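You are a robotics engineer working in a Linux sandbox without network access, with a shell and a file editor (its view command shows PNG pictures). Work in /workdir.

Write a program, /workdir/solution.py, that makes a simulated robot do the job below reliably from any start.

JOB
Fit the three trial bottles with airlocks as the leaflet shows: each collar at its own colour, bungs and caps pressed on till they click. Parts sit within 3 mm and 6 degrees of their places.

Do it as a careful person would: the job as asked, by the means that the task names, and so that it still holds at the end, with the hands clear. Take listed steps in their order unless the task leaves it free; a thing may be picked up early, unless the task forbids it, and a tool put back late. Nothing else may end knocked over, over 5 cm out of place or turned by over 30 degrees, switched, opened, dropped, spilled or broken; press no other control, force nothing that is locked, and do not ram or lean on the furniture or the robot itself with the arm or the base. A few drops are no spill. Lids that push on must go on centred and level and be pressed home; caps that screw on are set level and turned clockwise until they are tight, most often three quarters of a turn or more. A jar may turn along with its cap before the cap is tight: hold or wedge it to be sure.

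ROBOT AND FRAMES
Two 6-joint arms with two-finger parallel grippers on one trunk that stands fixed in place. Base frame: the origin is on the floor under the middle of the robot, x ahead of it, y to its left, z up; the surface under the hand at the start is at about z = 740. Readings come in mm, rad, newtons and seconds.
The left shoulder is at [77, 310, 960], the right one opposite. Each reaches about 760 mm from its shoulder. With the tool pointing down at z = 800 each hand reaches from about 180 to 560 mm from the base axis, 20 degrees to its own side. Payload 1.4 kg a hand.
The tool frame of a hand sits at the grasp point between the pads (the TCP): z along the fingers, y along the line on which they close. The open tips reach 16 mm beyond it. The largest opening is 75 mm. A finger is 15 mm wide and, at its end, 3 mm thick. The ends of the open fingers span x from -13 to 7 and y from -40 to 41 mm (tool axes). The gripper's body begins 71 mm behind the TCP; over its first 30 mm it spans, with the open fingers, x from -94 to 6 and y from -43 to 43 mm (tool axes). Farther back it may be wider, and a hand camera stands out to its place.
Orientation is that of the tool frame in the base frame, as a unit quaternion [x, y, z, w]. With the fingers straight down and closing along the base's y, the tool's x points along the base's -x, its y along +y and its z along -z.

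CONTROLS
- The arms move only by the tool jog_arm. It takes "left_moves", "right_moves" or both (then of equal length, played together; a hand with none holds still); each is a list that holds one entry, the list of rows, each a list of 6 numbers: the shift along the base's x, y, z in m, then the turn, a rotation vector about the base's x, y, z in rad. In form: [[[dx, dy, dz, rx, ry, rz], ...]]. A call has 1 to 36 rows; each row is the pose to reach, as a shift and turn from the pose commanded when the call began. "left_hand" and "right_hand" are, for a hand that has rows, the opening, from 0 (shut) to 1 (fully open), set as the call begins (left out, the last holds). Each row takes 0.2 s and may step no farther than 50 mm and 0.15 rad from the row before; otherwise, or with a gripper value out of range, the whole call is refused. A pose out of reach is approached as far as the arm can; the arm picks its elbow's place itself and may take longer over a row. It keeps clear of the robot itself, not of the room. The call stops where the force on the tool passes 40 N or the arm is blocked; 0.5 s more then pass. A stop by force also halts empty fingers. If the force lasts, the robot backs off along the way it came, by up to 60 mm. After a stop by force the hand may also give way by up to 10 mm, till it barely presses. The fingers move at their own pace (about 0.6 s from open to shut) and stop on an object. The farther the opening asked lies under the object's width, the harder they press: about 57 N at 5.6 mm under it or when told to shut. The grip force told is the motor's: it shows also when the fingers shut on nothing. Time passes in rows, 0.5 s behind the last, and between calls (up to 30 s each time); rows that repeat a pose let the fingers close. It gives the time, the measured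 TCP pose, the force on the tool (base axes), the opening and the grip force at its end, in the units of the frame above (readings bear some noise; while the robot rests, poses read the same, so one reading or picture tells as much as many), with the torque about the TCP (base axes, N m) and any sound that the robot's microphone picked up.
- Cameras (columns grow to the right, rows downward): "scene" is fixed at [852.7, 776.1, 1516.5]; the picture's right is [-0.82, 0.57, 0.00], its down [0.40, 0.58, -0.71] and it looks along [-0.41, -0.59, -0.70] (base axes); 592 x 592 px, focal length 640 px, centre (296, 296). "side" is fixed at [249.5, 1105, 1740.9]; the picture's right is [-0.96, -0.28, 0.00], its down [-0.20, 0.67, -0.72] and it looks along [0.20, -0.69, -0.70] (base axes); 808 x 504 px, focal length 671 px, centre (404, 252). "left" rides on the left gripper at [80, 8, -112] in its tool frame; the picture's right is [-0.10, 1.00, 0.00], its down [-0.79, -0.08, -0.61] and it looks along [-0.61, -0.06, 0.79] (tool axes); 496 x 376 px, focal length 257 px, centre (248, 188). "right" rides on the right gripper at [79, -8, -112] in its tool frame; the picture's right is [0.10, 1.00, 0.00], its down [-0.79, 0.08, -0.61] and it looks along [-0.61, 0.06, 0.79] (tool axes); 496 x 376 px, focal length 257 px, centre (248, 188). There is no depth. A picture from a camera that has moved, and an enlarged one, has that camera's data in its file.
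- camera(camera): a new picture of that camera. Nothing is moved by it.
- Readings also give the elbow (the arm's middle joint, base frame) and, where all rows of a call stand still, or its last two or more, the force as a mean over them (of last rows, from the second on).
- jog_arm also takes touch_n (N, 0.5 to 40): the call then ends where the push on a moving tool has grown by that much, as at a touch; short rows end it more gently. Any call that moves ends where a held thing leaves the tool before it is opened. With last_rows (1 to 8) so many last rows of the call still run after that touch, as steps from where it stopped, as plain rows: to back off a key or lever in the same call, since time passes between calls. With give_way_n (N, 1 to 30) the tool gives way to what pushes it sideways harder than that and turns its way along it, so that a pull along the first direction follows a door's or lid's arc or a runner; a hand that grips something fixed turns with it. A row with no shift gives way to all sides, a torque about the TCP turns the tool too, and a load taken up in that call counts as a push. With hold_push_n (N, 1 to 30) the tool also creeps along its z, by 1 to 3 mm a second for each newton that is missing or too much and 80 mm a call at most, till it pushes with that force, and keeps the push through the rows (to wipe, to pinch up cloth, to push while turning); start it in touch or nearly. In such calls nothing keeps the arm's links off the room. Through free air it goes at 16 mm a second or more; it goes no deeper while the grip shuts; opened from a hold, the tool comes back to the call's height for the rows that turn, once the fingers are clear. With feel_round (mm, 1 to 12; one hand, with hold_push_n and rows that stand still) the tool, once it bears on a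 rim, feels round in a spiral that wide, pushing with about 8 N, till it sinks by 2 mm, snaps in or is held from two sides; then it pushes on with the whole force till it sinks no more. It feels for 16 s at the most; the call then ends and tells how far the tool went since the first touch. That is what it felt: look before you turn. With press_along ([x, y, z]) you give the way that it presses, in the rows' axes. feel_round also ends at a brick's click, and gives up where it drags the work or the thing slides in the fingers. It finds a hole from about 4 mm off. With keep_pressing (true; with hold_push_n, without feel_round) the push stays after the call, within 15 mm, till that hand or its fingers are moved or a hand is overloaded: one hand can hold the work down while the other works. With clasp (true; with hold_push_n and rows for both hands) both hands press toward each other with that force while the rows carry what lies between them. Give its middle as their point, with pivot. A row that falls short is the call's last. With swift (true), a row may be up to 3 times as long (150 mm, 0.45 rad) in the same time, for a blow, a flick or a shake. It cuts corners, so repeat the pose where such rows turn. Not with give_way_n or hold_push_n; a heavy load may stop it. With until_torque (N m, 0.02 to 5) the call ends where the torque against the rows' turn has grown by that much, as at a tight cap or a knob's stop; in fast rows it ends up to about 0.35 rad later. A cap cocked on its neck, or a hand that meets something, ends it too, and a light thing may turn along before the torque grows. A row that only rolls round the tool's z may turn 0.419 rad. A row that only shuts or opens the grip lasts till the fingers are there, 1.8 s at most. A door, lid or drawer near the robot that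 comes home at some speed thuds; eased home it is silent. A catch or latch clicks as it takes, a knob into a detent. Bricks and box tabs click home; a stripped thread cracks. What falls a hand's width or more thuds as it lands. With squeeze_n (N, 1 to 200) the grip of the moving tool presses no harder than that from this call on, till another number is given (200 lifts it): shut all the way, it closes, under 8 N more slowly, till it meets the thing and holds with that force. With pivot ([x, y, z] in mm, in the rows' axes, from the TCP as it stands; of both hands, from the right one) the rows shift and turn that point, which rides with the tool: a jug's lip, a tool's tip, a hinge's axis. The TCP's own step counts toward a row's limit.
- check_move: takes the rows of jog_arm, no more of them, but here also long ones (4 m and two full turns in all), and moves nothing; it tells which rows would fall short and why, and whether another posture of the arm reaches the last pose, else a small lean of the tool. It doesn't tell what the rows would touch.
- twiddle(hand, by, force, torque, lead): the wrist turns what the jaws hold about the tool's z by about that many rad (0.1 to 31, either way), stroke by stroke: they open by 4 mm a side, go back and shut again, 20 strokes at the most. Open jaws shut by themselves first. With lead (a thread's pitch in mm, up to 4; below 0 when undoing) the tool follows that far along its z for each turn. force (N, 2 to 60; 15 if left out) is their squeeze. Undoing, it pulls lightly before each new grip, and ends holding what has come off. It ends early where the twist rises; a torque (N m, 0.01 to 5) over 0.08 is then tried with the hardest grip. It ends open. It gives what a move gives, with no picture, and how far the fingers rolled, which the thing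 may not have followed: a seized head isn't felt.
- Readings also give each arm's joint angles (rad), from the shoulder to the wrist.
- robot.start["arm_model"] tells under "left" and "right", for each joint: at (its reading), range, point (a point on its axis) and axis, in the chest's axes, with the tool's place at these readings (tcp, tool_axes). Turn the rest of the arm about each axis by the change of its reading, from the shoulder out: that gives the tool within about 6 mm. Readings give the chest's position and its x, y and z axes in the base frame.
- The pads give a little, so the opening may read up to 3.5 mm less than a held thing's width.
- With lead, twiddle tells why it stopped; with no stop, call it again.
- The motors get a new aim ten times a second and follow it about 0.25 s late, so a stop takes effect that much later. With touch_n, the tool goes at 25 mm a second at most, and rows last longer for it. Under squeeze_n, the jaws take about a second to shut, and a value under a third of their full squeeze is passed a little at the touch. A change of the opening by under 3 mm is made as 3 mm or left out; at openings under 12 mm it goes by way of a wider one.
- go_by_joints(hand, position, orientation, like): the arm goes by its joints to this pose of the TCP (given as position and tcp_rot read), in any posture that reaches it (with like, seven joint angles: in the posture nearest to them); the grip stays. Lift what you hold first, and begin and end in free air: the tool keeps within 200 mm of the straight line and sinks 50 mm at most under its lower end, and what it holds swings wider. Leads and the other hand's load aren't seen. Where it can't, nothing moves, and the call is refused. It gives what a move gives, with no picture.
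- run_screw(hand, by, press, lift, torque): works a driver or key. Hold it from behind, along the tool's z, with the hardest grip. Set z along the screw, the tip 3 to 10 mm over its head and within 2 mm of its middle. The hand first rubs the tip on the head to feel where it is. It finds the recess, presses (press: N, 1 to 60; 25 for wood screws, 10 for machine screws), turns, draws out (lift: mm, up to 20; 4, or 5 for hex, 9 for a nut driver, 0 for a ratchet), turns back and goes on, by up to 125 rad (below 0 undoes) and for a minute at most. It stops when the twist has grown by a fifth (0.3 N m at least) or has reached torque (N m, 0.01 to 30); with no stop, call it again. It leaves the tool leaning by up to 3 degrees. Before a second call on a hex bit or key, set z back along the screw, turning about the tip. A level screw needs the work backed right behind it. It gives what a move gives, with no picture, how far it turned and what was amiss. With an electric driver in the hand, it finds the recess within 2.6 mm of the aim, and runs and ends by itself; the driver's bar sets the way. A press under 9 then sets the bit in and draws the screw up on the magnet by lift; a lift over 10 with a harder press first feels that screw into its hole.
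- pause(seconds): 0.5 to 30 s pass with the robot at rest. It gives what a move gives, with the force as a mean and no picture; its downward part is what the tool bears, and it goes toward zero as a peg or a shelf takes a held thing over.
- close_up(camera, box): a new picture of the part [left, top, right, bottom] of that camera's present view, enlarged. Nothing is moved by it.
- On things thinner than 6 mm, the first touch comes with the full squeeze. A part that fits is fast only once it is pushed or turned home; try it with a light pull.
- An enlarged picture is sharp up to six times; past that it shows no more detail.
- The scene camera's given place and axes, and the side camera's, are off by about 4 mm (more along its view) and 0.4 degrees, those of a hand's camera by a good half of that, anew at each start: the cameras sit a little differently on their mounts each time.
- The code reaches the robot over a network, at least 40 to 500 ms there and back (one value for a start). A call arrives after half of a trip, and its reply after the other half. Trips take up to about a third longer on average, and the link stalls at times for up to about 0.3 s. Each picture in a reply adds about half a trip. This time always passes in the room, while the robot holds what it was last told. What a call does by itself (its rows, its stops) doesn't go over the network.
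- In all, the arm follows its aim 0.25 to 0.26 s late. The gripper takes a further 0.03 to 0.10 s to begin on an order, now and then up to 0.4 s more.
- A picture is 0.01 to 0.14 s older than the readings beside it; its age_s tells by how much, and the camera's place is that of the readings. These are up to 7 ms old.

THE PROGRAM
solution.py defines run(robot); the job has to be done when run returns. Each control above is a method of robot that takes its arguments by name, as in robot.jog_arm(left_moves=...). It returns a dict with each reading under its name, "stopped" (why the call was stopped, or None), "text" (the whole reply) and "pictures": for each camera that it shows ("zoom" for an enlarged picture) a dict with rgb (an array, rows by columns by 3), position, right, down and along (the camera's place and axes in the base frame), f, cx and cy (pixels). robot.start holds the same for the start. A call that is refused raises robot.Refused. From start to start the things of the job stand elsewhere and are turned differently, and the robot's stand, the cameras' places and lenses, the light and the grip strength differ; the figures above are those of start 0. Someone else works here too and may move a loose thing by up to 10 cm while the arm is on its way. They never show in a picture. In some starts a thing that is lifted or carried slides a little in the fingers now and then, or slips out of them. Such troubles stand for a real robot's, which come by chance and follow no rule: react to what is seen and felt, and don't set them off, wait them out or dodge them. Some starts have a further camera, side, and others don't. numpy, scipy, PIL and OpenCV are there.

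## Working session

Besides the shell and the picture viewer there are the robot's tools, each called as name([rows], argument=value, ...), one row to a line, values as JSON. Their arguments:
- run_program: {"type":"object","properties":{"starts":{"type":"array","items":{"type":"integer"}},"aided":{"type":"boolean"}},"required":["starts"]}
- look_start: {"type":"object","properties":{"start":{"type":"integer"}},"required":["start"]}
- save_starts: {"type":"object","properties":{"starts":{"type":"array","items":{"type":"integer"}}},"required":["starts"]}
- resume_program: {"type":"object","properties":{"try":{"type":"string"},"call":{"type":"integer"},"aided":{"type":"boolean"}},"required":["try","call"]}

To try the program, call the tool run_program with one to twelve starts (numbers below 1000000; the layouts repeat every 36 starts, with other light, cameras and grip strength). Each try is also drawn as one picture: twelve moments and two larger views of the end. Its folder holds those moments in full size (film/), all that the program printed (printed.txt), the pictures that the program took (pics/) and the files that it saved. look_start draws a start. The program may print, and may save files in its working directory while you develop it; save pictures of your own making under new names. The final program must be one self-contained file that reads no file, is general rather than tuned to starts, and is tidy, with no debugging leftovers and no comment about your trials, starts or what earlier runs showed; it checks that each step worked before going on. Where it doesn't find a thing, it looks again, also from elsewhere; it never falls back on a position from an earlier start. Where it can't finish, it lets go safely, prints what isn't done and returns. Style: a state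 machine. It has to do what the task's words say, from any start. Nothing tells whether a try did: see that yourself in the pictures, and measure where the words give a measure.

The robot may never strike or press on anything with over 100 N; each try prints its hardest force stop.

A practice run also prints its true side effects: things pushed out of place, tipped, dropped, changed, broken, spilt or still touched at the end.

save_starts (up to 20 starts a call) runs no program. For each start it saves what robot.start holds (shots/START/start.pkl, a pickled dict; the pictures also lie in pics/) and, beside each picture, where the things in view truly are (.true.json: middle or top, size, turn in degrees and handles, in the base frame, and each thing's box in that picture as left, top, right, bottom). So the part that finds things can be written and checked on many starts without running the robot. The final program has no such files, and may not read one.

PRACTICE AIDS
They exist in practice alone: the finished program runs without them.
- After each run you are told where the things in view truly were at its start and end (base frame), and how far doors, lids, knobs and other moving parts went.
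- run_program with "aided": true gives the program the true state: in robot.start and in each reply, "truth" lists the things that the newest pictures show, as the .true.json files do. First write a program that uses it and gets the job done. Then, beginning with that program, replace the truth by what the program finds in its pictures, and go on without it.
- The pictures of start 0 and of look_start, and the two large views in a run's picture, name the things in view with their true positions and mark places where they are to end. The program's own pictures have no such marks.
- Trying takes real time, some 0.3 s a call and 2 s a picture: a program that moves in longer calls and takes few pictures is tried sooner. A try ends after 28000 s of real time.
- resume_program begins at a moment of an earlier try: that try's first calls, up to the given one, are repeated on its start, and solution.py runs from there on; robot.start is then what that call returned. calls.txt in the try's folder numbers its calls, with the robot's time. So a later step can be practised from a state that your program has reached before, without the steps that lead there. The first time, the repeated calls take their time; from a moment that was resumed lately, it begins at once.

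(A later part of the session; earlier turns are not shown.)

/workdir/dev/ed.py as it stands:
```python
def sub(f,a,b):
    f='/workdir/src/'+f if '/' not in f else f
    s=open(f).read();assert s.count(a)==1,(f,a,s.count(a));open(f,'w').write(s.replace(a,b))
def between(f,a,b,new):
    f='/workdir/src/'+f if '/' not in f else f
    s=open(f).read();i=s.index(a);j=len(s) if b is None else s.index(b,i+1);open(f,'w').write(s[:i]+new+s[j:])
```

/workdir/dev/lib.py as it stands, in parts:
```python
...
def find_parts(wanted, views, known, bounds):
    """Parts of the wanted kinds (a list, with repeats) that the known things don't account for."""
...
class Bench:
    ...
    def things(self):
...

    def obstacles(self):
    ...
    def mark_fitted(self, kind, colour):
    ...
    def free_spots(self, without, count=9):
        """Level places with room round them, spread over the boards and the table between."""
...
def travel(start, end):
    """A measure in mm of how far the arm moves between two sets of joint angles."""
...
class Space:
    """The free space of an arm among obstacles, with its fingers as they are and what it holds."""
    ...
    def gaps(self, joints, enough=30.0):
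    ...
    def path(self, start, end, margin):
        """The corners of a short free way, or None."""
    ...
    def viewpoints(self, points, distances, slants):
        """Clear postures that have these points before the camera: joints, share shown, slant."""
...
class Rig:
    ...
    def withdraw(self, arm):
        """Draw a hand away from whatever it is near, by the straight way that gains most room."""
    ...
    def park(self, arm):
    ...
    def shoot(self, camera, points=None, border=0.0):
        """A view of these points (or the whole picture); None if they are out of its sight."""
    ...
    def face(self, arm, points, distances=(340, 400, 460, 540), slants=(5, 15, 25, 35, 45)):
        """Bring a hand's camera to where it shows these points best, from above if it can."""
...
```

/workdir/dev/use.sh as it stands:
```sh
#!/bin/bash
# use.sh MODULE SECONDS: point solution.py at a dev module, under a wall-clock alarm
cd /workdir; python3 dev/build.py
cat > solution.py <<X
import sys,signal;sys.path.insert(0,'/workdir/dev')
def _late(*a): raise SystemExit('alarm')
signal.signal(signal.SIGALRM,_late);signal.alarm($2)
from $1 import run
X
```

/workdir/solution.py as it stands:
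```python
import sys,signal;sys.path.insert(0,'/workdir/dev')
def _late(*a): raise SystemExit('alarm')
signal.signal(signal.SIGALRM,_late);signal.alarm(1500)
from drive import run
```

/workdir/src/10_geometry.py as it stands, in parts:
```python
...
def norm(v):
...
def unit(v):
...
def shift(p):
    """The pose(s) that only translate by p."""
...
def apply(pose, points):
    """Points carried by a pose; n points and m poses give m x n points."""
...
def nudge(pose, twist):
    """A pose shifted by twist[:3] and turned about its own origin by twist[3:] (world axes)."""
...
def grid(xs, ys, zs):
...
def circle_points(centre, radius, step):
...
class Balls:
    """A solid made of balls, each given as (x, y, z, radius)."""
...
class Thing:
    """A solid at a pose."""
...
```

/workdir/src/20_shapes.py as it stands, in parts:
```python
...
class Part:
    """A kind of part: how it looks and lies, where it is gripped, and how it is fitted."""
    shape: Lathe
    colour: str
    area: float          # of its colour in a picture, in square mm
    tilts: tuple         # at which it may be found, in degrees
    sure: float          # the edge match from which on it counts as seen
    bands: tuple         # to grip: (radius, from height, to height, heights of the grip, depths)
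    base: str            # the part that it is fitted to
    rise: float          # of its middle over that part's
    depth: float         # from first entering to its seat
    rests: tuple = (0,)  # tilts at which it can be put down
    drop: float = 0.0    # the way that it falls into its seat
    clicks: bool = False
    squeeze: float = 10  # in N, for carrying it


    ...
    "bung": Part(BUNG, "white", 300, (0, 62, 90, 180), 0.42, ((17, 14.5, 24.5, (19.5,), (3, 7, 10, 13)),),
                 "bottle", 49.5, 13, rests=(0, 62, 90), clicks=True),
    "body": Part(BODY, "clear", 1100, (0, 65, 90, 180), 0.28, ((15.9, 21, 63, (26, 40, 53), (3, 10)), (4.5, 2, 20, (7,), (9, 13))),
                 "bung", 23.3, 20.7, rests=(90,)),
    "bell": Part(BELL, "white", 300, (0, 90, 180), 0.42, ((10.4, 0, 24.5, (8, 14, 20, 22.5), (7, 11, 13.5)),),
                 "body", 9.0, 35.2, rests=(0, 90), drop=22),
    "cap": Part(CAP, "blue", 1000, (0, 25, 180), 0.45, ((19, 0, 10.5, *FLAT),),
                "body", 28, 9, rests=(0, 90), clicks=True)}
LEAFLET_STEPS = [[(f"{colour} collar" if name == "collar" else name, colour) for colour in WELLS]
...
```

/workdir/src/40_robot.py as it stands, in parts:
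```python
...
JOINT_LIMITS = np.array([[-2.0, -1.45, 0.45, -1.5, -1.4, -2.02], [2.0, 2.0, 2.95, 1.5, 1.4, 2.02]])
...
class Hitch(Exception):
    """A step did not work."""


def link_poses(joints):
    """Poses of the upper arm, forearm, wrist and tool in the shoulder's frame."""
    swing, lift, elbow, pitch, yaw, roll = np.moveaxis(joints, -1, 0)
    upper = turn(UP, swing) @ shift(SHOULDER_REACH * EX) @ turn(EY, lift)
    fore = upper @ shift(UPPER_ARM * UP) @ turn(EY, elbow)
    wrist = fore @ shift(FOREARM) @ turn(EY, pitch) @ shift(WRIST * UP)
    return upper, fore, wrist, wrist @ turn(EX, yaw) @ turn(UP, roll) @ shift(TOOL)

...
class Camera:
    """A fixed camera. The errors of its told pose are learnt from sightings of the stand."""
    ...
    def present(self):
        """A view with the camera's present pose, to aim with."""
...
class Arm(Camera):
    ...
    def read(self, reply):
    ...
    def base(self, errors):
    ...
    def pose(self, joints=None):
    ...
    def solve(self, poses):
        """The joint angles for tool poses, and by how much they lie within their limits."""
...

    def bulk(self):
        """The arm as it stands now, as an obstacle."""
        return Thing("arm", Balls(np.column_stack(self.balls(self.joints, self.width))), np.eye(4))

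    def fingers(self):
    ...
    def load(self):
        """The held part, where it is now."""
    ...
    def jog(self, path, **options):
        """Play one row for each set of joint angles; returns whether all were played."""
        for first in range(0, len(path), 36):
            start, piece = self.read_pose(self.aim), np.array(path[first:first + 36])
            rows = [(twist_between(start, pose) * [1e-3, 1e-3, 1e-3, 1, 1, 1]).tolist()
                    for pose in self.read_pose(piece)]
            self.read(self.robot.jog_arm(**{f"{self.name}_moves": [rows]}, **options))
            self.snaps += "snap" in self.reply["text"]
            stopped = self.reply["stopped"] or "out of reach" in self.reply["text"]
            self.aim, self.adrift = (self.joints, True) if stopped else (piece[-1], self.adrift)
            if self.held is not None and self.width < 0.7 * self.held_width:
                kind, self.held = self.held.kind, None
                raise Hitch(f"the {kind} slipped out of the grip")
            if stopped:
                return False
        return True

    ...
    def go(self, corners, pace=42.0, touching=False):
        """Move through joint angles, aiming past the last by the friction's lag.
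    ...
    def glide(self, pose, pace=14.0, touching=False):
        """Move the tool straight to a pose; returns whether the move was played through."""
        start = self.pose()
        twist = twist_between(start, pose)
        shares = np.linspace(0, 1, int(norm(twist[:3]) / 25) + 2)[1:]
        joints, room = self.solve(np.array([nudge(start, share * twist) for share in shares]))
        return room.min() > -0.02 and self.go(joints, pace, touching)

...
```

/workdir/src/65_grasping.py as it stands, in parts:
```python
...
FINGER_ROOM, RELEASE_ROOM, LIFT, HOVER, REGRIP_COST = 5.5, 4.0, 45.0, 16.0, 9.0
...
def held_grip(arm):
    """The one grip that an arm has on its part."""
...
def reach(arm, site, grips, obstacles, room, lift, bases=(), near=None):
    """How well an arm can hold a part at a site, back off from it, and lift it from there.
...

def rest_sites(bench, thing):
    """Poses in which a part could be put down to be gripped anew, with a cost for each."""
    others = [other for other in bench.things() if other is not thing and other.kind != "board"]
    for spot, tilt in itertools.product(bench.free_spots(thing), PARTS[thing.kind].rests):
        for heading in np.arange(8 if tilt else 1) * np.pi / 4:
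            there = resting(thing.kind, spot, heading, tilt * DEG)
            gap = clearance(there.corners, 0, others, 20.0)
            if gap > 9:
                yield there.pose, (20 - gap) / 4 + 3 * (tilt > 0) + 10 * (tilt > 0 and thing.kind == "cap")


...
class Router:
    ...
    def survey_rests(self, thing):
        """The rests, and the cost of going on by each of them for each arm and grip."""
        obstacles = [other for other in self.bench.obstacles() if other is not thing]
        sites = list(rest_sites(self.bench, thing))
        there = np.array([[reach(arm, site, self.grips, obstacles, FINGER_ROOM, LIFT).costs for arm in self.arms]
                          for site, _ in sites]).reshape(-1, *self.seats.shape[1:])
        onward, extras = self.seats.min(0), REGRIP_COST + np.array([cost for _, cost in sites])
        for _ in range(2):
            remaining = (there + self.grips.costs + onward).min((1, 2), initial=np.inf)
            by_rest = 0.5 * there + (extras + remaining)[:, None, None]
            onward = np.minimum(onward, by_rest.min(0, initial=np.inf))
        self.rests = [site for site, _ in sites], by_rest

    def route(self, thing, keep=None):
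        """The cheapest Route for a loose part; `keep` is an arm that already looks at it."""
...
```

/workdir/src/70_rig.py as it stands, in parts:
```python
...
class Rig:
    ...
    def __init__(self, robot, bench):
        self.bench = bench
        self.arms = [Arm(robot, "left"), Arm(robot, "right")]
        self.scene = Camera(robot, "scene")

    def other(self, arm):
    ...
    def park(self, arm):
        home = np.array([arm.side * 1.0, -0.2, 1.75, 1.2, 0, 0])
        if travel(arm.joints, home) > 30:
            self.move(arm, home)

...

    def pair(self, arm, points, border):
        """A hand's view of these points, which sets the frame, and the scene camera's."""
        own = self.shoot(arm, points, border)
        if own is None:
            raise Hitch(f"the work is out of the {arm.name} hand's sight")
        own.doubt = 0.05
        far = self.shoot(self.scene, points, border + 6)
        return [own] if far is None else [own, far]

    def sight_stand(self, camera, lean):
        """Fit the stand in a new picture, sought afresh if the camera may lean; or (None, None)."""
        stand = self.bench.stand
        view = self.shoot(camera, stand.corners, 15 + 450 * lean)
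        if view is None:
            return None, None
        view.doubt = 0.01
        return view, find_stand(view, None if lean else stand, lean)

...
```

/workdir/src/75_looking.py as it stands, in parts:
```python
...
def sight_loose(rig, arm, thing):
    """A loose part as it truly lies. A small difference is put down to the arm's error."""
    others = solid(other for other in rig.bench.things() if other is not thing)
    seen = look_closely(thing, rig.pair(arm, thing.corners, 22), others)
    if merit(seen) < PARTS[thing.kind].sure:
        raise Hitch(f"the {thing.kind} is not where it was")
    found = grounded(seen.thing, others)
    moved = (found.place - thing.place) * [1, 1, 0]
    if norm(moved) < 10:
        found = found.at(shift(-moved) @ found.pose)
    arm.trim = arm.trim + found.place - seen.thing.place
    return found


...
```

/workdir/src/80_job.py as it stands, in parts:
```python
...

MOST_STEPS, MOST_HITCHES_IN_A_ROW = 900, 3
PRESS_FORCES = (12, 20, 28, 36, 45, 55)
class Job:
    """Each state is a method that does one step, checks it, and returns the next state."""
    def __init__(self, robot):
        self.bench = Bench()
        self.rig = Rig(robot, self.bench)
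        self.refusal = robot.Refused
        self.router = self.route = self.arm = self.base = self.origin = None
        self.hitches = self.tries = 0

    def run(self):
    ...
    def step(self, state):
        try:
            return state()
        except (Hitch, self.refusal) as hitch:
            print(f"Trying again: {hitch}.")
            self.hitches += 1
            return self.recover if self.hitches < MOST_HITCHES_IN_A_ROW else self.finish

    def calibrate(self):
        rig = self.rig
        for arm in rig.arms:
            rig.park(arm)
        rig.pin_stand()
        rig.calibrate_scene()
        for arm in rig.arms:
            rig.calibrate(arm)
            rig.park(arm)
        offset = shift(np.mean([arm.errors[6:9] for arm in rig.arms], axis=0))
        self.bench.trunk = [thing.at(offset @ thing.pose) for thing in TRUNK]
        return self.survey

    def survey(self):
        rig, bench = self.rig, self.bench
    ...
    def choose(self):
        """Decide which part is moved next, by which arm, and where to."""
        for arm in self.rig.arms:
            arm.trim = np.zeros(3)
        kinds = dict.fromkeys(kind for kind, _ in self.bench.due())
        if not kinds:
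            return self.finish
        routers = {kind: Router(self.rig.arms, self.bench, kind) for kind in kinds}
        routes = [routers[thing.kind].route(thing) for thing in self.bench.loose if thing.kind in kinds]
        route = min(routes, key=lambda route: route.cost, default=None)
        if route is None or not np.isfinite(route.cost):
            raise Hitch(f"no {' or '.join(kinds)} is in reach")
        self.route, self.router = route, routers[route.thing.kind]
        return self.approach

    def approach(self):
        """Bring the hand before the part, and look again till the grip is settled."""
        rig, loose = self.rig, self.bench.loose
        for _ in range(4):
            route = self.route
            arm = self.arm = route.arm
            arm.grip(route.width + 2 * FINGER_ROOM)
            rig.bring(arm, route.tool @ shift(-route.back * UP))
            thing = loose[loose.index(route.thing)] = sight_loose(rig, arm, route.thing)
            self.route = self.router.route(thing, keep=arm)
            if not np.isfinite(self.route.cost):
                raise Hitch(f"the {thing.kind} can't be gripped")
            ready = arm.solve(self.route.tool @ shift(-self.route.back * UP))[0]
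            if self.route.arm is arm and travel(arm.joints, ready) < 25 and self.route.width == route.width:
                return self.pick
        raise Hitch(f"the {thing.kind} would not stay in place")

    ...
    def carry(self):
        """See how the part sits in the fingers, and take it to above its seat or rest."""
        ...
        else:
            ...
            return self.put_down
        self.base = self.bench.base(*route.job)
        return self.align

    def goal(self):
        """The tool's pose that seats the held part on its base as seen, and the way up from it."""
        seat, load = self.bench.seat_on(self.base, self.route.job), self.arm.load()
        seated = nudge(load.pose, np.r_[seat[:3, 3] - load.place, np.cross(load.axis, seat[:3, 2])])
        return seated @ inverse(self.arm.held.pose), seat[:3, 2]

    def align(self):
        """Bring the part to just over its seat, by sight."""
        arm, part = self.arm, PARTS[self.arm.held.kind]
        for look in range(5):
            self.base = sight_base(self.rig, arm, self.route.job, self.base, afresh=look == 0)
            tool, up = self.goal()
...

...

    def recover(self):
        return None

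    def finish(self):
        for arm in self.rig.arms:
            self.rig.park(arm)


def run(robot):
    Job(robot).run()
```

```bash
cd /workdir/dev; cat > e.py <<'E'
from ed import *
between('80_job.py','    def recover(self):',None,'''    def recover(self):
        """Get clear after a hitch, and look for what may have moved."""
        if self.arm is not None and self.arm.held is not None:
            return self.set_aside
        for arm in self.rig.arms:
            self.rig.withdraw(arm)
        if not self.calibrated:
            return self.calibrate
        return self.survey if self.hitches > 1 or self.sought is None else self.search

    def set_aside(self):
        """Choose a place to put the held part down at."""
        arm, bench = self.arm, self.bench
        self.rig.withdraw(arm)
        grip, tilts = held_grip(arm), PARTS[arm.held.kind].rests + PARTS[arm.held.kind].tilts * (self.hitches > 1)
        sites = [(self.origin, 5.0), *rest_sites(bench, arm.held, tilts)]
        costs = [reach(arm, site, grip, bench.obstacles(), RELEASE_ROOM, LIFT).costs[0] + cost for site, cost in sites]
        self.route.job, self.route.rest = None, sites[np.argmin(costs)][0]
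        return self.carry

    def search(self):
        """Look for the sought part round where it was last."""
        rig, bench, thing = self.rig, self.bench, self.sought
        bench.loose = [other for other in bench.loose if other is not thing]
        x, y, _ = thing.place
        area = grid((x - 125, x + 125), (y - 125, y + 125), [TABLE_TOP + 25])
        rig.face(self.arm, area, (300, 360, 420, 500))
        views = [rig.shoot(self.arm, (area + corner) / 2, 25) for corner in area] + [rig.shoot(self.arm)]
        rig.park(self.arm)
        views = [view for view in views + [rig.shoot(rig.scene, area, 20)] if view is not None]
        found = find_parts([thing.kind], views, bench.things(), (area[0, :2] - 25, area[-1, :2] + 25))
        if not found or found[0].score < PARTS[thing.kind].sure:
            return self.survey
        bench.loose += found
        return self.choose

    def finish(self):
        for arm in self.rig.arms:
            self.rig.park(arm)


def run(robot):
    Job(robot).run()
''')
sub('80_job.py','''        self.router = self.route = self.arm = self.base = self.origin = None
        self.hitches = self.tries = 0
''','''        self.router = self.route = self.arm = self.base = self.origin = self.sought = None
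        self.calibrated, self.hitches, self.tries = False, 0, 0
''')
sub('80_job.py','''        return self.survey

    def survey''','''        self.calibrated = True
        return self.survey

    def survey''')
sub('80_job.py','''            arm.trim = np.zeros(3)
        kinds''','''            arm.trim = np.zeros(3)
        self.sought = None
        kinds''')
sub('80_job.py','''            arm = self.arm = route.arm
''','''            arm, self.arm, self.sought = route.arm, route.arm, route.thing
''')
sub('80_job.py','''            thing = loose[loose.index(route.thing)] = sight_loose''','''            thing = self.sought = loose[loose.index(route.thing)] = sight_loose''')
sub('80_job.py','''            print(f"Trying again: {hitch}.")
''','''            print(f"Trying again: {hitch}.")
            if isinstance(hitch, Slip):
                self.sought = hitch.part
''')
sub('40_robot.py','''    """A step did not work."""
''','''    """A step did not work."""


class Slip(Hitch):
    """A part left the fingers."""

    def __init__(self, part):
        super().__init__(f"the {part.kind} slipped out of the grip")
        self.part = part
''')
sub('40_robot.py','''                kind, self.held = self.held.kind, None
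                raise Hitch(f"the {kind} slipped out of the grip")''','''                part, self.held = self.load(), None
                raise Slip(part)''')
sub('65_grasping.py','def rest_sites(bench, thing):','def rest_sites(bench, thing, tilts):')
sub('65_grasping.py','bench.free_spots(thing), PARTS[thing.kind].rests):','bench.free_spots(thing), tilts):')
sub('65_grasping.py','np.arange(8 if tilt else 1)','np.arange(8 if tilt % 180 else 1)')
sub('65_grasping.py','list(rest_sites(self.bench, thing))','list(rest_sites(self.bench, thing, PARTS[thing.kind].rests))')
sub('80_job.py','MOST_HITCHES_IN_A_ROW = 900, 3','MOST_HITCHES_IN_A_ROW = 900, 4')
E
python3 e.py
cat > /workdir/tmp/cfg.json <<'E'
{"verbose":["insert","press"],"resume":"/workdir/runs/022_start7/ck/0286_choose.pkl","patch":"job.calibrated=True"}
E
./use.sh drive 1500; python3 -c "import drive"; head -3 ../runs/022_start7/calls.txt; tail -3 ../runs/022_start7/calls.txt
```

```text
1 2.8 s jog_arm
2 5.6 s jog_arm
3 5.7 s camera
288 480.0 s jog_arm
289 480.1 s close_up
290 480.2 s close_up
```

resume_program(try="022_start7", call=286)

```text
start 7: the program ran to its end; ended at 762 s after 235 calls; force stops 0; side effects: none; picture: runs/023_start7/film.png
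truly, at the start (base frame, mm): trial bottle stand middle [473.0, 154.0, 755.0], turned -78.0 degrees; amber bottle middle [613.0, 531.0, 800.0], turned -95.0 degrees; red collar middle [532.0, 464.0, 755.0], turned -4.0 degrees; airlock body middle [515.0, -179.0, 781.0], turned -145.0 degrees; airlock bell middle [449.0, -17.0, 763.0], turned 164.0 degrees; amber bottle middle [648.0, 450.0, 800.0], turned 104.0 degrees; yellow collar middle [514.0, 377.0, 755.0], turned -95.0 degrees; airlock body middle [667.0, -225.0, 771.0], turned 88.0 degrees; airlock bell middle [445.0, -129.0, 763.0], turned 156.0 degrees; amber bottle middle [623.0, 341.0, 800.0], turned -140.0 degrees; green collar middle [541.0, 551.0, 755.0], turned -126.0 degrees; airlock body middle [677.0, -178.0, 771.0], turned 177.0 degrees; airlock bell middle [654.0, -31.0, 753.0], turned -172.0 degrees; bung middle [429.0, 536.0, 763.0], turned 90.0 degrees; airlock cap middle [359.0, -55.0, 745.0], turned -34.0 degrees; bung middle [442.0, 464.0, 763.0], turned -95.0 degrees
truly, at the end (base frame, mm): trial bottle stand middle [473.0, 154.0, 755.0], turned -78.0 degrees; amber bottle middle [460.0, 238.0, 800.0], turned -129.0 degrees; red collar middle [460.0, 238.0, 835.0], turned 37.0 degrees; airlock body middle [493.0, 73.0, 872.0], turned -118.0 degrees; airlock bell middle [449.0, -17.0, 763.0], turned 164.0 degrees; amber bottle middle [494.0, 73.0, 800.0], turned 114.0 degrees; yellow collar middle [477.0, 156.0, 835.0], turned 118.0 degrees; airlock body middle [478.0, 155.0, 872.0], turned 84.0 degrees; airlock bell middle [445.0, -129.0, 763.0], turned 156.0 degrees; amber bottle middle [478.0, 155.0, 800.0], turned -157.0 degrees; green collar middle [493.0, 73.0, 835.0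], turned -157.0 degrees; airlock body middle [495.0, -79.0, 766.0], turned 44.0 degrees; airlock bell middle [654.0, -31.0, 753.0], turned -172.0 degrees; bung middle [460.0, 238.0, 850.0], turned -18.0 degrees; airlock cap middle [359.0, -55.0, 745.0], turned -34.0 degrees; bung middle [494.0, 73.0, 850.0], turned -142.0 degrees
Trying again: the bung is not where it was.
Trying again: the body would not go in.
Trying again: the body sits badly in the grip.
Trying again: the body would not stay in place.
Trying again: the body can't be gripped.
```

```bash
cd /workdir; cat runs/023_start7/out.txt | cut -c1-170 | grep -v '^\(pick\|carry\|release\|approach\|align\|insert\) '
```

```text
choose call 286 t=475 real=0 cpu=0
    route bung [440.  460.9 762. ] t0 left cost 1.3 slant 12 tilt 12 back 55 trim [0. 0. 0.] -> ('bung', 'green')
    fit 290 bung m0.14/746 d[-0.6 -0.2  0.7 -1.3 -0.1  0. ]
## Trying again: the bung is not where it was.
recover call 290 t=480 real=4 cpu=1
search call 291 t=483 real=5 cpu=1
    found 6 bung [470 373 762] t0 0.58
choose call 299 t=496 real=14 cpu=2
    route bung [470.4 373.1 762.1] t0 left cost 1.3 slant 11 tilt 11 back 55 trim [0. 0. 0.] -> ('bung', 'green')
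    fit 304 bung m0.72/716 d[ 0.  -0.  -0.  -0.  -0.1  0. ]
    route bung [470.4 373.1 762. ] t0 left cost 1.5 slant 11 tilt 11 back 55 trim [1.5 1.5 0.6] -> ('bung', 'green')
    regard 309 bung m0.71 d [ 0.5 -0.1 -0.2  0.  -0.2  0. ]
    regard 313 bung m0.63 d [ 0.1 -0.1 -0.2 -0.2  0.2  0.1]
    fit 313 bung m0.60/480 d[ 0.1 -0.1 -0.2 -0.1  0.1 -0.1] bottle m0.42/1211 d[ 0.2  0.9  1.3  0.2 -0.1  0. ] rel [-0.1  2.6 80.5] 0.1 deg
    fit 316 bung m0.61/448 d[-0.2  0.3  0.7  0.   0.1  0. ] bottle m0.34/1146 d[-0.8 -0.4  0.3 -0.5  0.1 -0. ] rel [ 0.5  0.9 70.2] 0.5 deg
    fit 319 bung m0.60/470 d[-0.1 -0.2 -0.4 -0.1 -0.1  0. ] bottle m0.44/1107 d[-0.1 -0.4 -0.4 -0.   0.1 -0. ] rel [-1.4 -0.  67.5] 0.3 deg
    fit 322 bung m0.60/469 d[-0.5  0.4  0.7  0.1  0.3  0. ] bottle m0.33/1098 d[-0.7 -0.1  1.4 -0.3 -0.5  0. ] rel [ 1.7 -0.  65.8] 1.0 deg
    fit 325 bung m0.59/453 d[ 0.2  0.  -0.4 -0.  -0.   0. ] bottle m0.40/1104 d[ 0.1  0.3 -0.3 -0.2  0.6 -0. ] rel [-1.1 -0.8 66.4] 0.7 deg
    jog 326 l [494.2  69.4 865.4] lag [ 0.9 -0.8 -1.7] F [-10.9   5.6  -1.2] w 33.0 15.0
    jog 327 l [494.2  69.7 860.6] lag [ 1.6  0.5 -2.3] F [-0.1  0.3  4.5] w 33.0 14.6
press call 329 t=533 real=50 cpu=5
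    jog 330 l [493.5  70.4 904.9] lag [ 3.2 -0.8  3.7] F [ 7.5 -3.8 -1.4] w 42.2 0.1
    jog 331 l [495.3  69.6 907.5] lag [ 0.5 -0.3  0.8] F [ 6.  -3.   0.4] w 18.0 0.0
    fit 333 bung m0.70/675 d[-0.5  0.1  1.2 -0.4 -0.1 -0.1] bottle m0.49/838 d[-0.2  0.2 -0.2 -0.2 -0.4  0. ] rel [ 0.4 -0.1 50.9] 0.3 deg
    jog 334 l [496.9  65.1 891.3] lag [ 2.1 -0.8  1.1] F [-1.4  1.1 -2.3] w 18.0 0.1
    jog 335 l [497.   65.8 881.5] lag [ 2.8 -0.1  1.8] F [11.9 -5.3  2.7] w 18.0 0.0
    jog 336 l [497.2  66.3 878.2] lag [-2.1  1.3 -7.9] F [ 6.3 -3.3 14.8] w 18.0 0.1
    jog 337 l [496.5  65.8 876.2] lag [ -4.6   3.2 -14.4] F [ 2.9 -1.8 21.1] w 18.0 0.1
    jog 338 l [494.9  67.5 872.6] lag [ -6.4   2.9 -19.2] F [ 0.2  0.1 27.7] w 18.0 0.1 heard: snap
check call 338 t=543 real=62 cpu=5
    fit 340 bung m0.36/497 d[-0.9  0.4  0.3 -1.1  1.2 -0. ] bottle m0.40/772 d[-1.3  0.4 -0.6 -1.   0.8 -0. ] rel [ 0.7 -0.4 50.4] 0.4 deg
choose call 340 t=543 real=64 cpu=6
    route body [ 520.1 -181.2  781.4] t0 right cost 3.3 slant 36 tilt 36 back 74 trim [0. 0. 0.] -> ('body', 'green')
    fit 345 body m0.36/793 d[ 0.4  0.2 -0.4 -0.1  0.6 -0. ]
    route body [ 520.1 -181.2  781.5] t0 right cost 3.5 slant 35 tilt 35 back 74 trim [-2.1  1.7  0.4] -> ('body', 'green')
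    regard 351 body m0.43 d [ 2.3  0.2 -3.8  0.7  0.7 -0.5]
    regard 355 body m0.38 d [-3.2  0.4  2.5 -0.1 -0.6  0.1]
    fit 355 body m0.40/997 d[-1.9 -1.7  0.8 -2.8  1.9  0.1] bung m0.66/670 d[-0.5 -0.7  0.4 -0.1 -0.5 -0. ] rel [-0.9  1.1 56.2] 3.2 deg
    fit 358 body m0.41/918 d[ 0.2  0.   0.3 -0.2  0.1  0. ] bung m0.59/630 d[-0.6  0.2  0.3  0.  -0.  -0. ] rel [ 0.   0.1 50. ] 0.5 deg
    jog 359 r [493.5  66.  894.8] lag [1.1 2.5 1.5] F [6.  4.3 0.8] w 31.3 6.8
    jog 360 r [493.6  66.3 889.7] lag [ 1.2  1.6 -2.1] F [0.5 1.2 2.8] w 31.3 6.6
    jog 361 r [494.2  67.2 883. ] lag [ 0.8  0.5 -2.8] F [-8.8 -7.7  0.6] w 30.9 6.8
check call 363 t=580 real=104 cpu=8
    fit 365 body m0.47/742 d[ 3.   3.  -2.9  0.4  0.   0. ] bung m0.46/476 d[ 2.3  1.8 -3.  -1.4  0.8 -0. ] rel [-0.5  0.5 23.4] 1.9 deg
choose call 365 t=580 real=105 cpu=8
    route body [ 672.8 -228.4  771.3] t1 right cost 5.2 slant 44 tilt 45 back 74 trim [0. 0. 0.] -> ('body', 'yellow')
    fit 369 body m0.53/773 d[-0.5 -0.5  0.3 -0.4  0.1 -0. ]
    route body [ 672.8 -228.4  771.5] t0 right cost 5.6 slant 45 tilt 45 back 74 trim [-1.8 -4.6 -0.8] -> ('body', 'yellow')
    regard 376 body m0.53 d [-0.7  0.9 -2.7 -0.1  0.6  0.1]
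    regard 380 body m0.51 d [-0.1 -0.3  0.2 -0.   0.   0. ]
    fit 380 body m0.46/931 d[-1.  -1.1  0.1  0.1  0.   0. ] bung m0.62/672 d[ 1.5  1.9 -1.5  0.1 -0.8 -0. ] rel [ 0.3 -2.8 55.9] 0.7 deg
    fit 383 body m0.50/914 d[ 0.4  0.3  0.1 -0.   0.1  0. ] bung m0.54/668 d[ 0.9 -0.3 -1.6 -0.3  0.3 -0. ] rel [ 0.8 -1.9 49.6] 0.2 deg
    fit 386 body m0.49/932 d[-0.7 -0.4 -0.2  0.1  0.   0. ] bung m0.59/670 d[ 0.1  0.  -0.5  0.2 -0.4  0. ] rel [ 0.1 -0.  51.6] 0.6 deg
    jog 387 r [483.4 155.4 899.1] lag [ 2.7 -0.3  2.3] F [8.7 9.1 1.5] w 30.3 11.6
    jog 388 r [484.1 154.4 888.1] lag [ 2.3 -0.6 -2.2] F [1.1 0.8 1.9] w 30.3 11.6
    jog 389 r [484.2 154.2 883.4] lag [ 1.8 -0.2 -4.6] F [-0.5 -0.4  3.4] w 30.3 11.3
check call 391 t=617 real=144 cpu=9
    fit 393 body m0.47/604 d[ 2.9  1.9 -1.3  0.3  0.4  0. ] bung m0.45/476 d[-1.5 -1.9  1.3  0.2  0.3  0. ] rel [-2.9  5.  20.6] 0.1 deg
choose call 393 t=617 real=145 cpu=10
    route body [ 682.3 -181.5  771.4] t1 right cost 7.4 slant 54 tilt 54 back 66 trim [0. 0. 0.] -> ('body', 'red')
    fit 397 body m0.45/773 d[-0.6 -0.5  0.3 -0.8  0.9 -0. ]
    route body [ 682.3 -181.5  771.5] t0 right cost 7.6 slant 54 tilt 54 back 66 trim [-4.1 -3.8 -1.4] -> ('body', 'red')
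    regard 402 body m0.39 d [-0.6  0.8 -4.2  0.  -0.7 -0. ]
    regard 406 body m0.49 d [-0.8  0.1  1.1 -0.1 -0.   0.2]
    fit 406 body m0.50/776 d[-0.   0.  -0.1 -0.1  0.  -0. ] bung m0.71/635 d[ 0.8  0.8 -0.6  0.1 -0.5  0. ] rel [ 0.4  0.  56. ] 0.8 deg
    fit 409 body m0.48/757 d[-0.1 -0.  -0.2 -0.1  0.1 -0. ] bung m0.69/606 d[-0.8  0.  -0.5  0.  -0.   0. ] rel [-0.3 -0.9 51.2] 0.2 deg
    fit 412 body m0.48/739 d[ 0.1  0.3 -0.1  0.  -0.1 -0. ] bung m0.68/593 d[ 0.7 -0.6 -0.5  0.  -0.   0. ] rel [-1.1  0.1 48.8] 0.2 deg
    fit 415 body m0.46/748 d[ 0.   0.  -0.1  0.   0.   0. ] bung m0.70/611 d[ 0.4 -1.   0.3 -0.2  0.1 -0. ] rel [-1.7  1.  50.8] 0.5 deg
    fit 418 body m0.48/746 d[-0.1 -0.2  0.4 -0.   0.1 -0. ] bung m0.68/601 d[ 1.6 -0.1 -0.4  0.1 -0.1 -0. ] rel [-0.9 -0.1 50.1] 0.2 deg
    jog 419 r [460.2 230.8 908.5] lag [-1.  -2.1 -3.7] F [1.2 1.4 3. ] w 31.3 12.1
    jog 420 r [457.1 228.4 922.8] lag [-0.2 -1.   1. ] F [-3.1 -6.9 -2.7] w 31.3 11.8
    regard 422 body m0.34 d [ 4.1 -0.8 -5.1 -0.8  8.4  1.3]
    fit 422 body m0.36/849 d[-0.1 -0.1 -0.2 -1.2  1.2 -0. ] bung m0.73/638 d[-0.5 -0.7  0.6 -0.2  0.1 -0. ] rel [ 5.4 -4.1 57.6] 10.2 deg
    fit 425 body m0.36/736 d[ 0.2 -0.1  0.8  1.1 -0.5  0. ] bung m0.44/545 d[-2.4 -2.4  0.5 -2.5  1.8 -0. ] rel [ 1.   0.6 47.9] 3.5 deg
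    fit 428 body m0.35/739 d[-0.3 -0.7 -0.4 -0.3 -0.2  0. ] bung m0.42/593 d[ 0.1  0.6 -0.3  0.9 -0.6  0. ] rel [ 0.7  0.1 48.1] 1.4 deg
    fit 431 body m0.34/736 d[-0.3  0.1  0.5 -0.2  0.4 -0. ] bung m0.50/513 d[ 1.2  3.9 -1.   0.3 -0.3  0. ] rel [ 3.8 -3.1 48.6] 1.4 deg
    fit 434 body m0.32/736 d[ 1.   0.9 -0.3  0.9 -0.9  0.1] bung m0.46/509 d[ 1.6  1.1 -0.7 -0.3 -0.   0. ] rel [ 0.7 -1.4 47.3] 1.5 deg
    jog 435 r [462.4 240.5 907.6] lag [ -4.8  -3.6 -12.9] F [ -7.5 -12.3   2.4] w 31.3 11.8
    jog 436 r [459.2 239.6 920. ] lag [-0.7 -2.1  3.7] F [ 2.1  2.2 -3.3] w 31.3 12.1
    regard 438 body m0.36 d [-2.1  0.7  2.4  0.7 -1.8 -1.3]
    fit 438 body m0.38/736 d[ 0.   0.2 -0.  -0.1 -0.  -0. ] bung m0.71/625 d[-2.  -1.6  1.8  1.7 -0.9  0. ] rel [-6.5  6.  54.6] 2.1 deg
    fit 441 body m0.39/736 d[ 0.1  0.1 -0.3 -0.1  0.1 -0. ] bung m0.60/595 d[-0.3 -3.4  0.6 -0.1  0.2  0. ] rel [-2.8  0.9 52.5] 0.3 deg
    fit 444 body m0.39/736 d[-0.2 -0.1  0.1 -0.3  0.5 -0. ] bung m0.69/508 d[ 2.6  1.4 -0.8  0.4 -0.3  0. ] rel [ 0.2 -3.4 51.9] 0.9 deg
    fit 447 body m0.39/736 d[-0.1 -0.2  0.4 -0.3  0.3 -0. ] bung m0.35/468 d[ 0.1  0.5  0.1 -0.9  0.4 -0. ] rel [ 1.8 -0.6 46. ] 0.4 deg
    fit 450 body m0.38/736 d[ 0.5  0.3 -0.4  0.7 -0.7  0. ] bung m0.34/504 d[-1.  -0.5  0.3  0.  -0.2  0. ] rel [-1.8  1.6 46. ] 0.8 deg
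    jog 452 r [458.7 230.6 908. ] lag [-1.6 -0.2 -7.4] F [ 0.7 -0.2  4.3] w 31.3 11.9
    jog 453 r [458.2 229.9 924.7] lag [-2.6 -1.   0.1] F [-1.8 -3.8 -3.3] w 31.3 12.3
## Trying again: the body would not go in.
recover call 453 t=680 real=222 cpu=14
set_aside call 453 t=680 real=222 cpu=14
    regard 454 body m0.40 d [ 1.1 -0.1 -0.6  0.1  1.4 -0.1]
## Trying again: the body sits badly in the grip.
recover call 454 t=680 real=222 cpu=15
set_aside call 454 t=680 real=222 cpu=15
    regard 455 body m0.40 d [ 0.1  0.  -0.   0.   0.  -0. ]
put_down call 457 t=687 real=230 cpu=15
choose call 461 t=694 real=237 cpu=15
    route body [489.  -78.6 768.9] t65 right cost 4.9 slant 54 tilt 16 back 66 trim [0. 0. 0.] -> ('body', 'red')
    fit 465 body m0.33/773 d[ 0.3  0.1 -0.8  0.1  0.2  0.2]
    fit 469 body m0.30/773 d[ 0.1 -0.1  0.4 -0.1 -0.1  0. ]
    fit 473 body m0.33/680 d[ 0.  -0.  -0.1  0.   0.  -0.1]
    fit 477 body m0.33/796 d[-0.1 -0.1  0.5 -0.2 -0.2 -0.4]
## Trying again: the body would not stay in place.
recover call 477 t=705 real=247 cpu=17
survey call 477 t=705 real=247 cpu=17
    found 31 body [496 -94 748] t58 0.34; bell [449 -19 763] t0 0.66; bell [ 446 -131  763] t1 0.68; bell [653 -33 753] t1 0.65; cap [ 480 -241  751] t18 0.64; cap [355 -
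choose call 516 t=743 real=283 cpu=24
    route body [496.1 -93.7 748.4] t58 right cost 6.6 slant 65 tilt 6 back 58 trim [0. 0. 0.] -> ('body', 'red')
    fit 520 body m0.71/183 d[-0.1 -0.1 -0.   0.   0.1 -0.1]
## Trying again: the body can't be gripped.
    route body [496.1 -93.7 740.4] t58 left cost inf slant 0 tilt 58 back 84 trim [0. 0. 0.] -> ('body', 'red')
finish call 520 t=756 real=289 cpu=25
END fitted 11 hitches 4 real=292 cpu=25
```

```bash
cd /workdir; cat > dev/m.py <<'E'
import sys,glob,cv2,numpy as np
d=glob.glob('/workdir/runs/%s*'%sys.argv[1])[0];ims=[]
for n in sys.argv[2:]:
    f=sorted(glob.glob(d+'/ov/%04d_*'%int(n)))[-1];im=cv2.imread(f);cv2.putText(im,f.split('/')[-1][:-4],(4,16),0,.5,(0,0,255),1);ims.append(im)
w=max(i.shape[1] for i in ims);ims=[np.pad(i,((0,0),(0,w-i.shape[1]),(0,0))) for i in ims]
if len(ims)>3:
    ims+=[ims[0]*0]*(len(ims)%2);ims=[np.hstack(ims[i:i+2]) for i in range(0,len(ims),2)]
cv2.imwrite('/workdir/tmp/m.jpg',np.vstack(ims))
E
python3 dev/m.py 023 418 422 386 393
```

```text
(no output)
```

View /workdir/tmp/m.jpg

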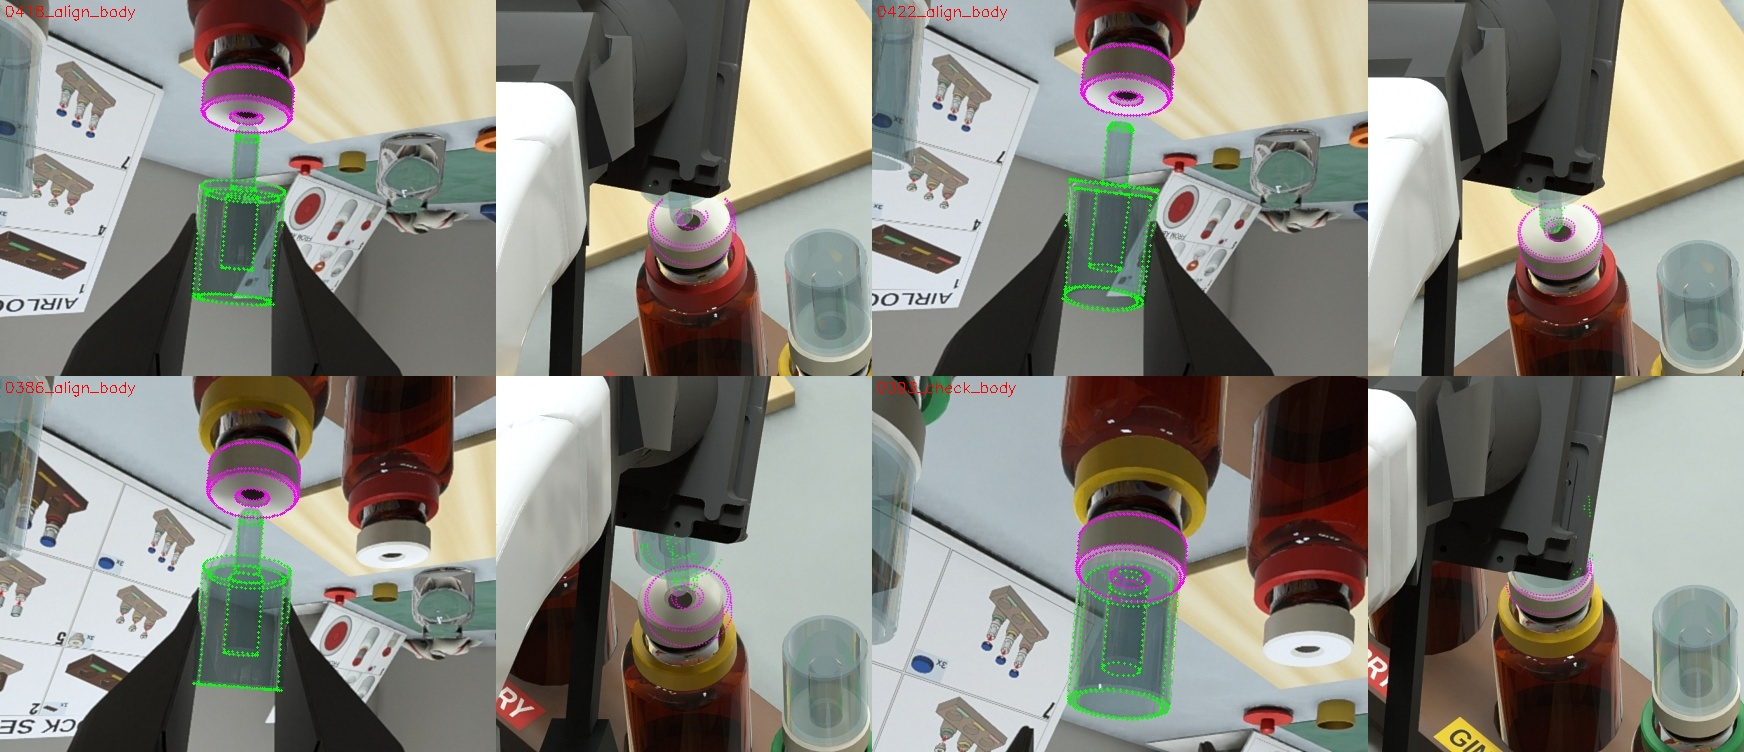

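```bash
cd /workdir/dev; cat > e.py <<'E'
from ed import *
sub('70_rig.py','''    def sight_stand(''','''    def watch(self, arm, points):
        """Bring the other hand to where it sees these points across this hand's line of sight."""
        watcher, sight = self.other(arm), unit(points.mean(0) - arm.present().eye)
        backed = arm.bulk(arm.solve(arm.pose() @ shift(-50 * UP))[0])
        space = Space(watcher, self.bench.obstacles() + [arm.bulk(), backed])
        joints, shown, _ = space.viewpoints(points, (190, 240, 300, 380), np.array([35, 50, 62, 74, 84]) * DEG)
        rays = points.mean(0) - (watcher.pose(joints) @ watcher.mount)[:, :3, 3]
        lever = np.cross(unit(rays), sight)[:, 2] if abs(sight[2]) < 0.8 else norm(np.cross(unit(rays), sight))
        merits = 2 * shown + abs(lever) - norm(rays) / 600 - travel(watcher.joints, joints) / 4000
        merits += space.gaps(joints, 45.0) / 60
        for best in np.argsort(-merits)[:3]:
            way = self.space(watcher).path(watcher.joints, joints[best], 25)
            if shown[best] > 0.5 and way is not None and watcher.go(way):
                self.watcher = watcher
                return

    def sight_stand(''')
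between('70_rig.py','    def pair(','    def watch(','''    def views(self, arm, points, border):
        """A hand's view of these points, which sets the frame, and those of the other cameras."""
        own = self.shoot(arm, points, border)
        if own is None:
            raise Hitch(f"the work is out of the {arm.name} hand's sight")
        own.doubt = 0.05
        others = [self.shoot(camera, points, border + 6) for camera in (self.watcher, self.scene)
                  if camera not in (None, arm)]
        return [own] + [view for view in others if view is not None]

''')
sub('70_rig.py','''        self.scene = Camera(robot, "scene")
''','''        self.scene, self.watcher = Camera(robot, "scene"), None
''')
sub('70_rig.py','''        if travel(arm.joints, home) > 30:''','''        self.watcher = None
        if travel(arm.joints, home) > 30:''')
s=open('../src/75_looking.py').read().replace('rig.pair(','rig.views(');open('../src/75_looking.py','w').write(s)
sub('40_robot.py','''    def bulk(self):
        """The arm as it stands now, as an obstacle."""
        return Thing("arm", Balls(np.column_stack(self.balls(self.joints, self.width))), np.eye(4))''','''    def bulk(self, joints=None):
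        """The arm as an obstacle: as it stands now, or at these joint angles."""
        balls = self.balls(self.joints if joints is None else joints, self.width)
        return Thing("arm", Balls(np.column_stack(balls)), np.eye(4))''')
sub('40_robot.py','''        joints, room = self.solve(np.array([nudge(start, share * twist) for share in shares]))
        return room.min() > -0.02 and self.go(joints, pace, touching)''','''        joints = self.solve(np.array([nudge(start, share * twist) for share in shares]))[0]
        return self.go(np.clip(joints, *JOINT_LIMITS), pace, touching)''')
sub('40_robot.py',"Move the tool straight to a pose; returns whether the move was played through.","Move the tool straight to a pose, as far as the joints allow; False if it was stopped.")
sub('80_job.py','''        self.base = self.bench.base(*route.job)
        return self.align''','''        self.base = self.bench.base(*route.job)
        return self.watch if part.fine else self.align

    def watch(self):
        """Bring the free hand's camera to bear on the gap between the part and its base."""
        load = self.arm.load()
        foot = apply(load.pose, -load.shape.height / 2 * UP)
        self.rig.watch(self.arm, np.vstack([circle_points(foot - down * UP, 19, 12)[0] for down in (3, 14)]))
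        return self.align''')
sub('80_job.py','''                return self.align
        return self.release''','''                return self.align if self.rig.watcher else self.watch
        return self.release''')
sub('20_shapes.py','''    clicks: bool = False
''','''    clicks: bool = False
    fine: bool = False   # whether fitting it takes the other hand's camera too
''')
sub('20_shapes.py','"bung", 23.3, 20.7, rests=(90,)),','"bung", 22.3, 21.7, rests=(90,), fine=True),')
sub('20_shapes.py','drop=22),','drop=22, fine=True),')
sub('20_shapes.py','"body", 28, 9, rests=(0, 90), clicks=True)','"body", 28, 9, rests=(0, 90), clicks=True, fine=True)')
sub('20_shapes.py','"bottle", 49.5, 13,','"bottle", 50, 12.5,')
sub('80_job.py','''self.arm.held.kind]
        tool, up = self.goal()
        end''','''self.arm.held.kind]
        tool, up = self.goal()
        end''')
E
python3 e.py; ls ../runs/023_start7/ck | sed -n 1,30p | tr '\n' ' '
cat > /workdir/tmp/cfg.json <<'E'
{"verbose":["insert","press"],"resume":"/workdir/runs/023_start7/ck/0393_choose.pkl","patch":"job.rig.watcher=None\nfor k in job.bench.fitted: job.bench.mark_fitted(*k)"}
E
./use.sh drive 1500; python3 -c "import drive"
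python3 - <<'E'
import glob,cv2,numpy as np
fs=sorted(glob.glob('/workdir/runs/023_start7/pics/*zoom.png'));print(len(fs),fs[0],fs[-1])
E
```

```text
0286_choose.pkl 0290_recover.pkl 0299_choose.pkl 0308_carry.pkl 0311_align.pkl 0325_insert.pkl 0329_press.pkl 0338_check.pkl 0340_choose.pkl 0350_carry.pkl 0353_align.pkl 0358_insert.pkl 0363_check.pkl 0365_choose.pkl 0375_carry.pkl 0378_align.pkl 0386_insert.pkl 0391_check.pkl 0393_choose.pkl 0401_carry.pkl 0404_align.pkl 0418_insert.pkl 0420_align.pkl 0434_insert.pkl 0436_align.pkl 0451_insert.pkl 0453_carry.pkl 0453_recover.pkl 0454_carry.pkl 0454_recover.pkl 114 /workdir/runs/023_start7/pics/322_zoom.png /workdir/runs/023_start7/pics/565_zoom.png
```

resume_program(try="023_start7", call=393)

```text
start 7: the program ran to its end; ended at 909 s after 177 calls; force stops 0; side effects: trial lock2 is still touched; picture: runs/024_start7/film.png
truly, at the start (base frame, mm): trial bottle stand middle [473.0, 154.0, 755.0], turned -78.0 degrees; amber bottle middle [613.0, 531.0, 800.0], turned -95.0 degrees; red collar middle [532.0, 464.0, 755.0], turned -4.0 degrees; airlock body middle [515.0, -179.0, 781.0], turned -145.0 degrees; airlock bell middle [449.0, -17.0, 763.0], turned 164.0 degrees; amber bottle middle [648.0, 450.0, 800.0], turned 104.0 degrees; yellow collar middle [514.0, 377.0, 755.0], turned -95.0 degrees; airlock body middle [667.0, -225.0, 771.0], turned 88.0 degrees; airlock bell middle [445.0, -129.0, 763.0], turned 156.0 degrees; amber bottle middle [623.0, 341.0, 800.0], turned -140.0 degrees; green collar middle [541.0, 551.0, 755.0], turned -126.0 degrees; airlock body middle [677.0, -178.0, 771.0], turned 177.0 degrees; airlock bell middle [654.0, -31.0, 753.0], turned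 -172.0 degrees; bung middle [429.0, 536.0, 763.0], turned 90.0 degrees; airlock cap middle [359.0, -55.0, 745.0], turned -34.0 degrees; bung middle [442.0, 464.0, 763.0], turned -95.0 degrees
truly, at the end (base frame, mm): trial bottle stand middle [473.0, 154.0, 755.0], turned -78.0 degrees; amber bottle middle [446.0, 215.0, 795.0], turned -169.0 degrees; red collar middle [429.0, 185.0, 801.0], turned -14.0 degrees; airlock body middle [493.0, 73.0, 872.0], turned -118.0 degrees; airlock bell middle [449.0, -17.0, 763.0], turned 164.0 degrees; amber bottle middle [493.0, 73.0, 800.0], turned 114.0 degrees; yellow collar middle [477.0, 156.0, 835.0], turned 118.0 degrees; airlock body middle [478.0, 155.0, 872.0], turned 84.0 degrees; airlock bell middle [445.0, -129.0, 763.0], turned 156.0 degrees; amber bottle middle [478.0, 155.0, 800.0], turned -157.0 degrees; green collar middle [493.0, 73.0, 835.0], turned -157.0 degrees; airlock bell middle [654.0, -31.0, 753.0], turned -172.0 degrees; bung middle [423.0, 173.0, 806.0], turned -28.0 degrees; airlock cap middle [359.0, -55.0, 745.0], turned -34.0 degrees; bung middle [493.0, 73.0, 850.0], turned -142.0 degrees; airlock cap middle [355.0, -174.0, 745.0], turned 100.0 degrees
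Trying again: the bung for the body is not where it was.
Trying again: the body is not where it was.
Trying again: the fingers did not get round the body.
Trying again: the bung for the body is not where it was.
```

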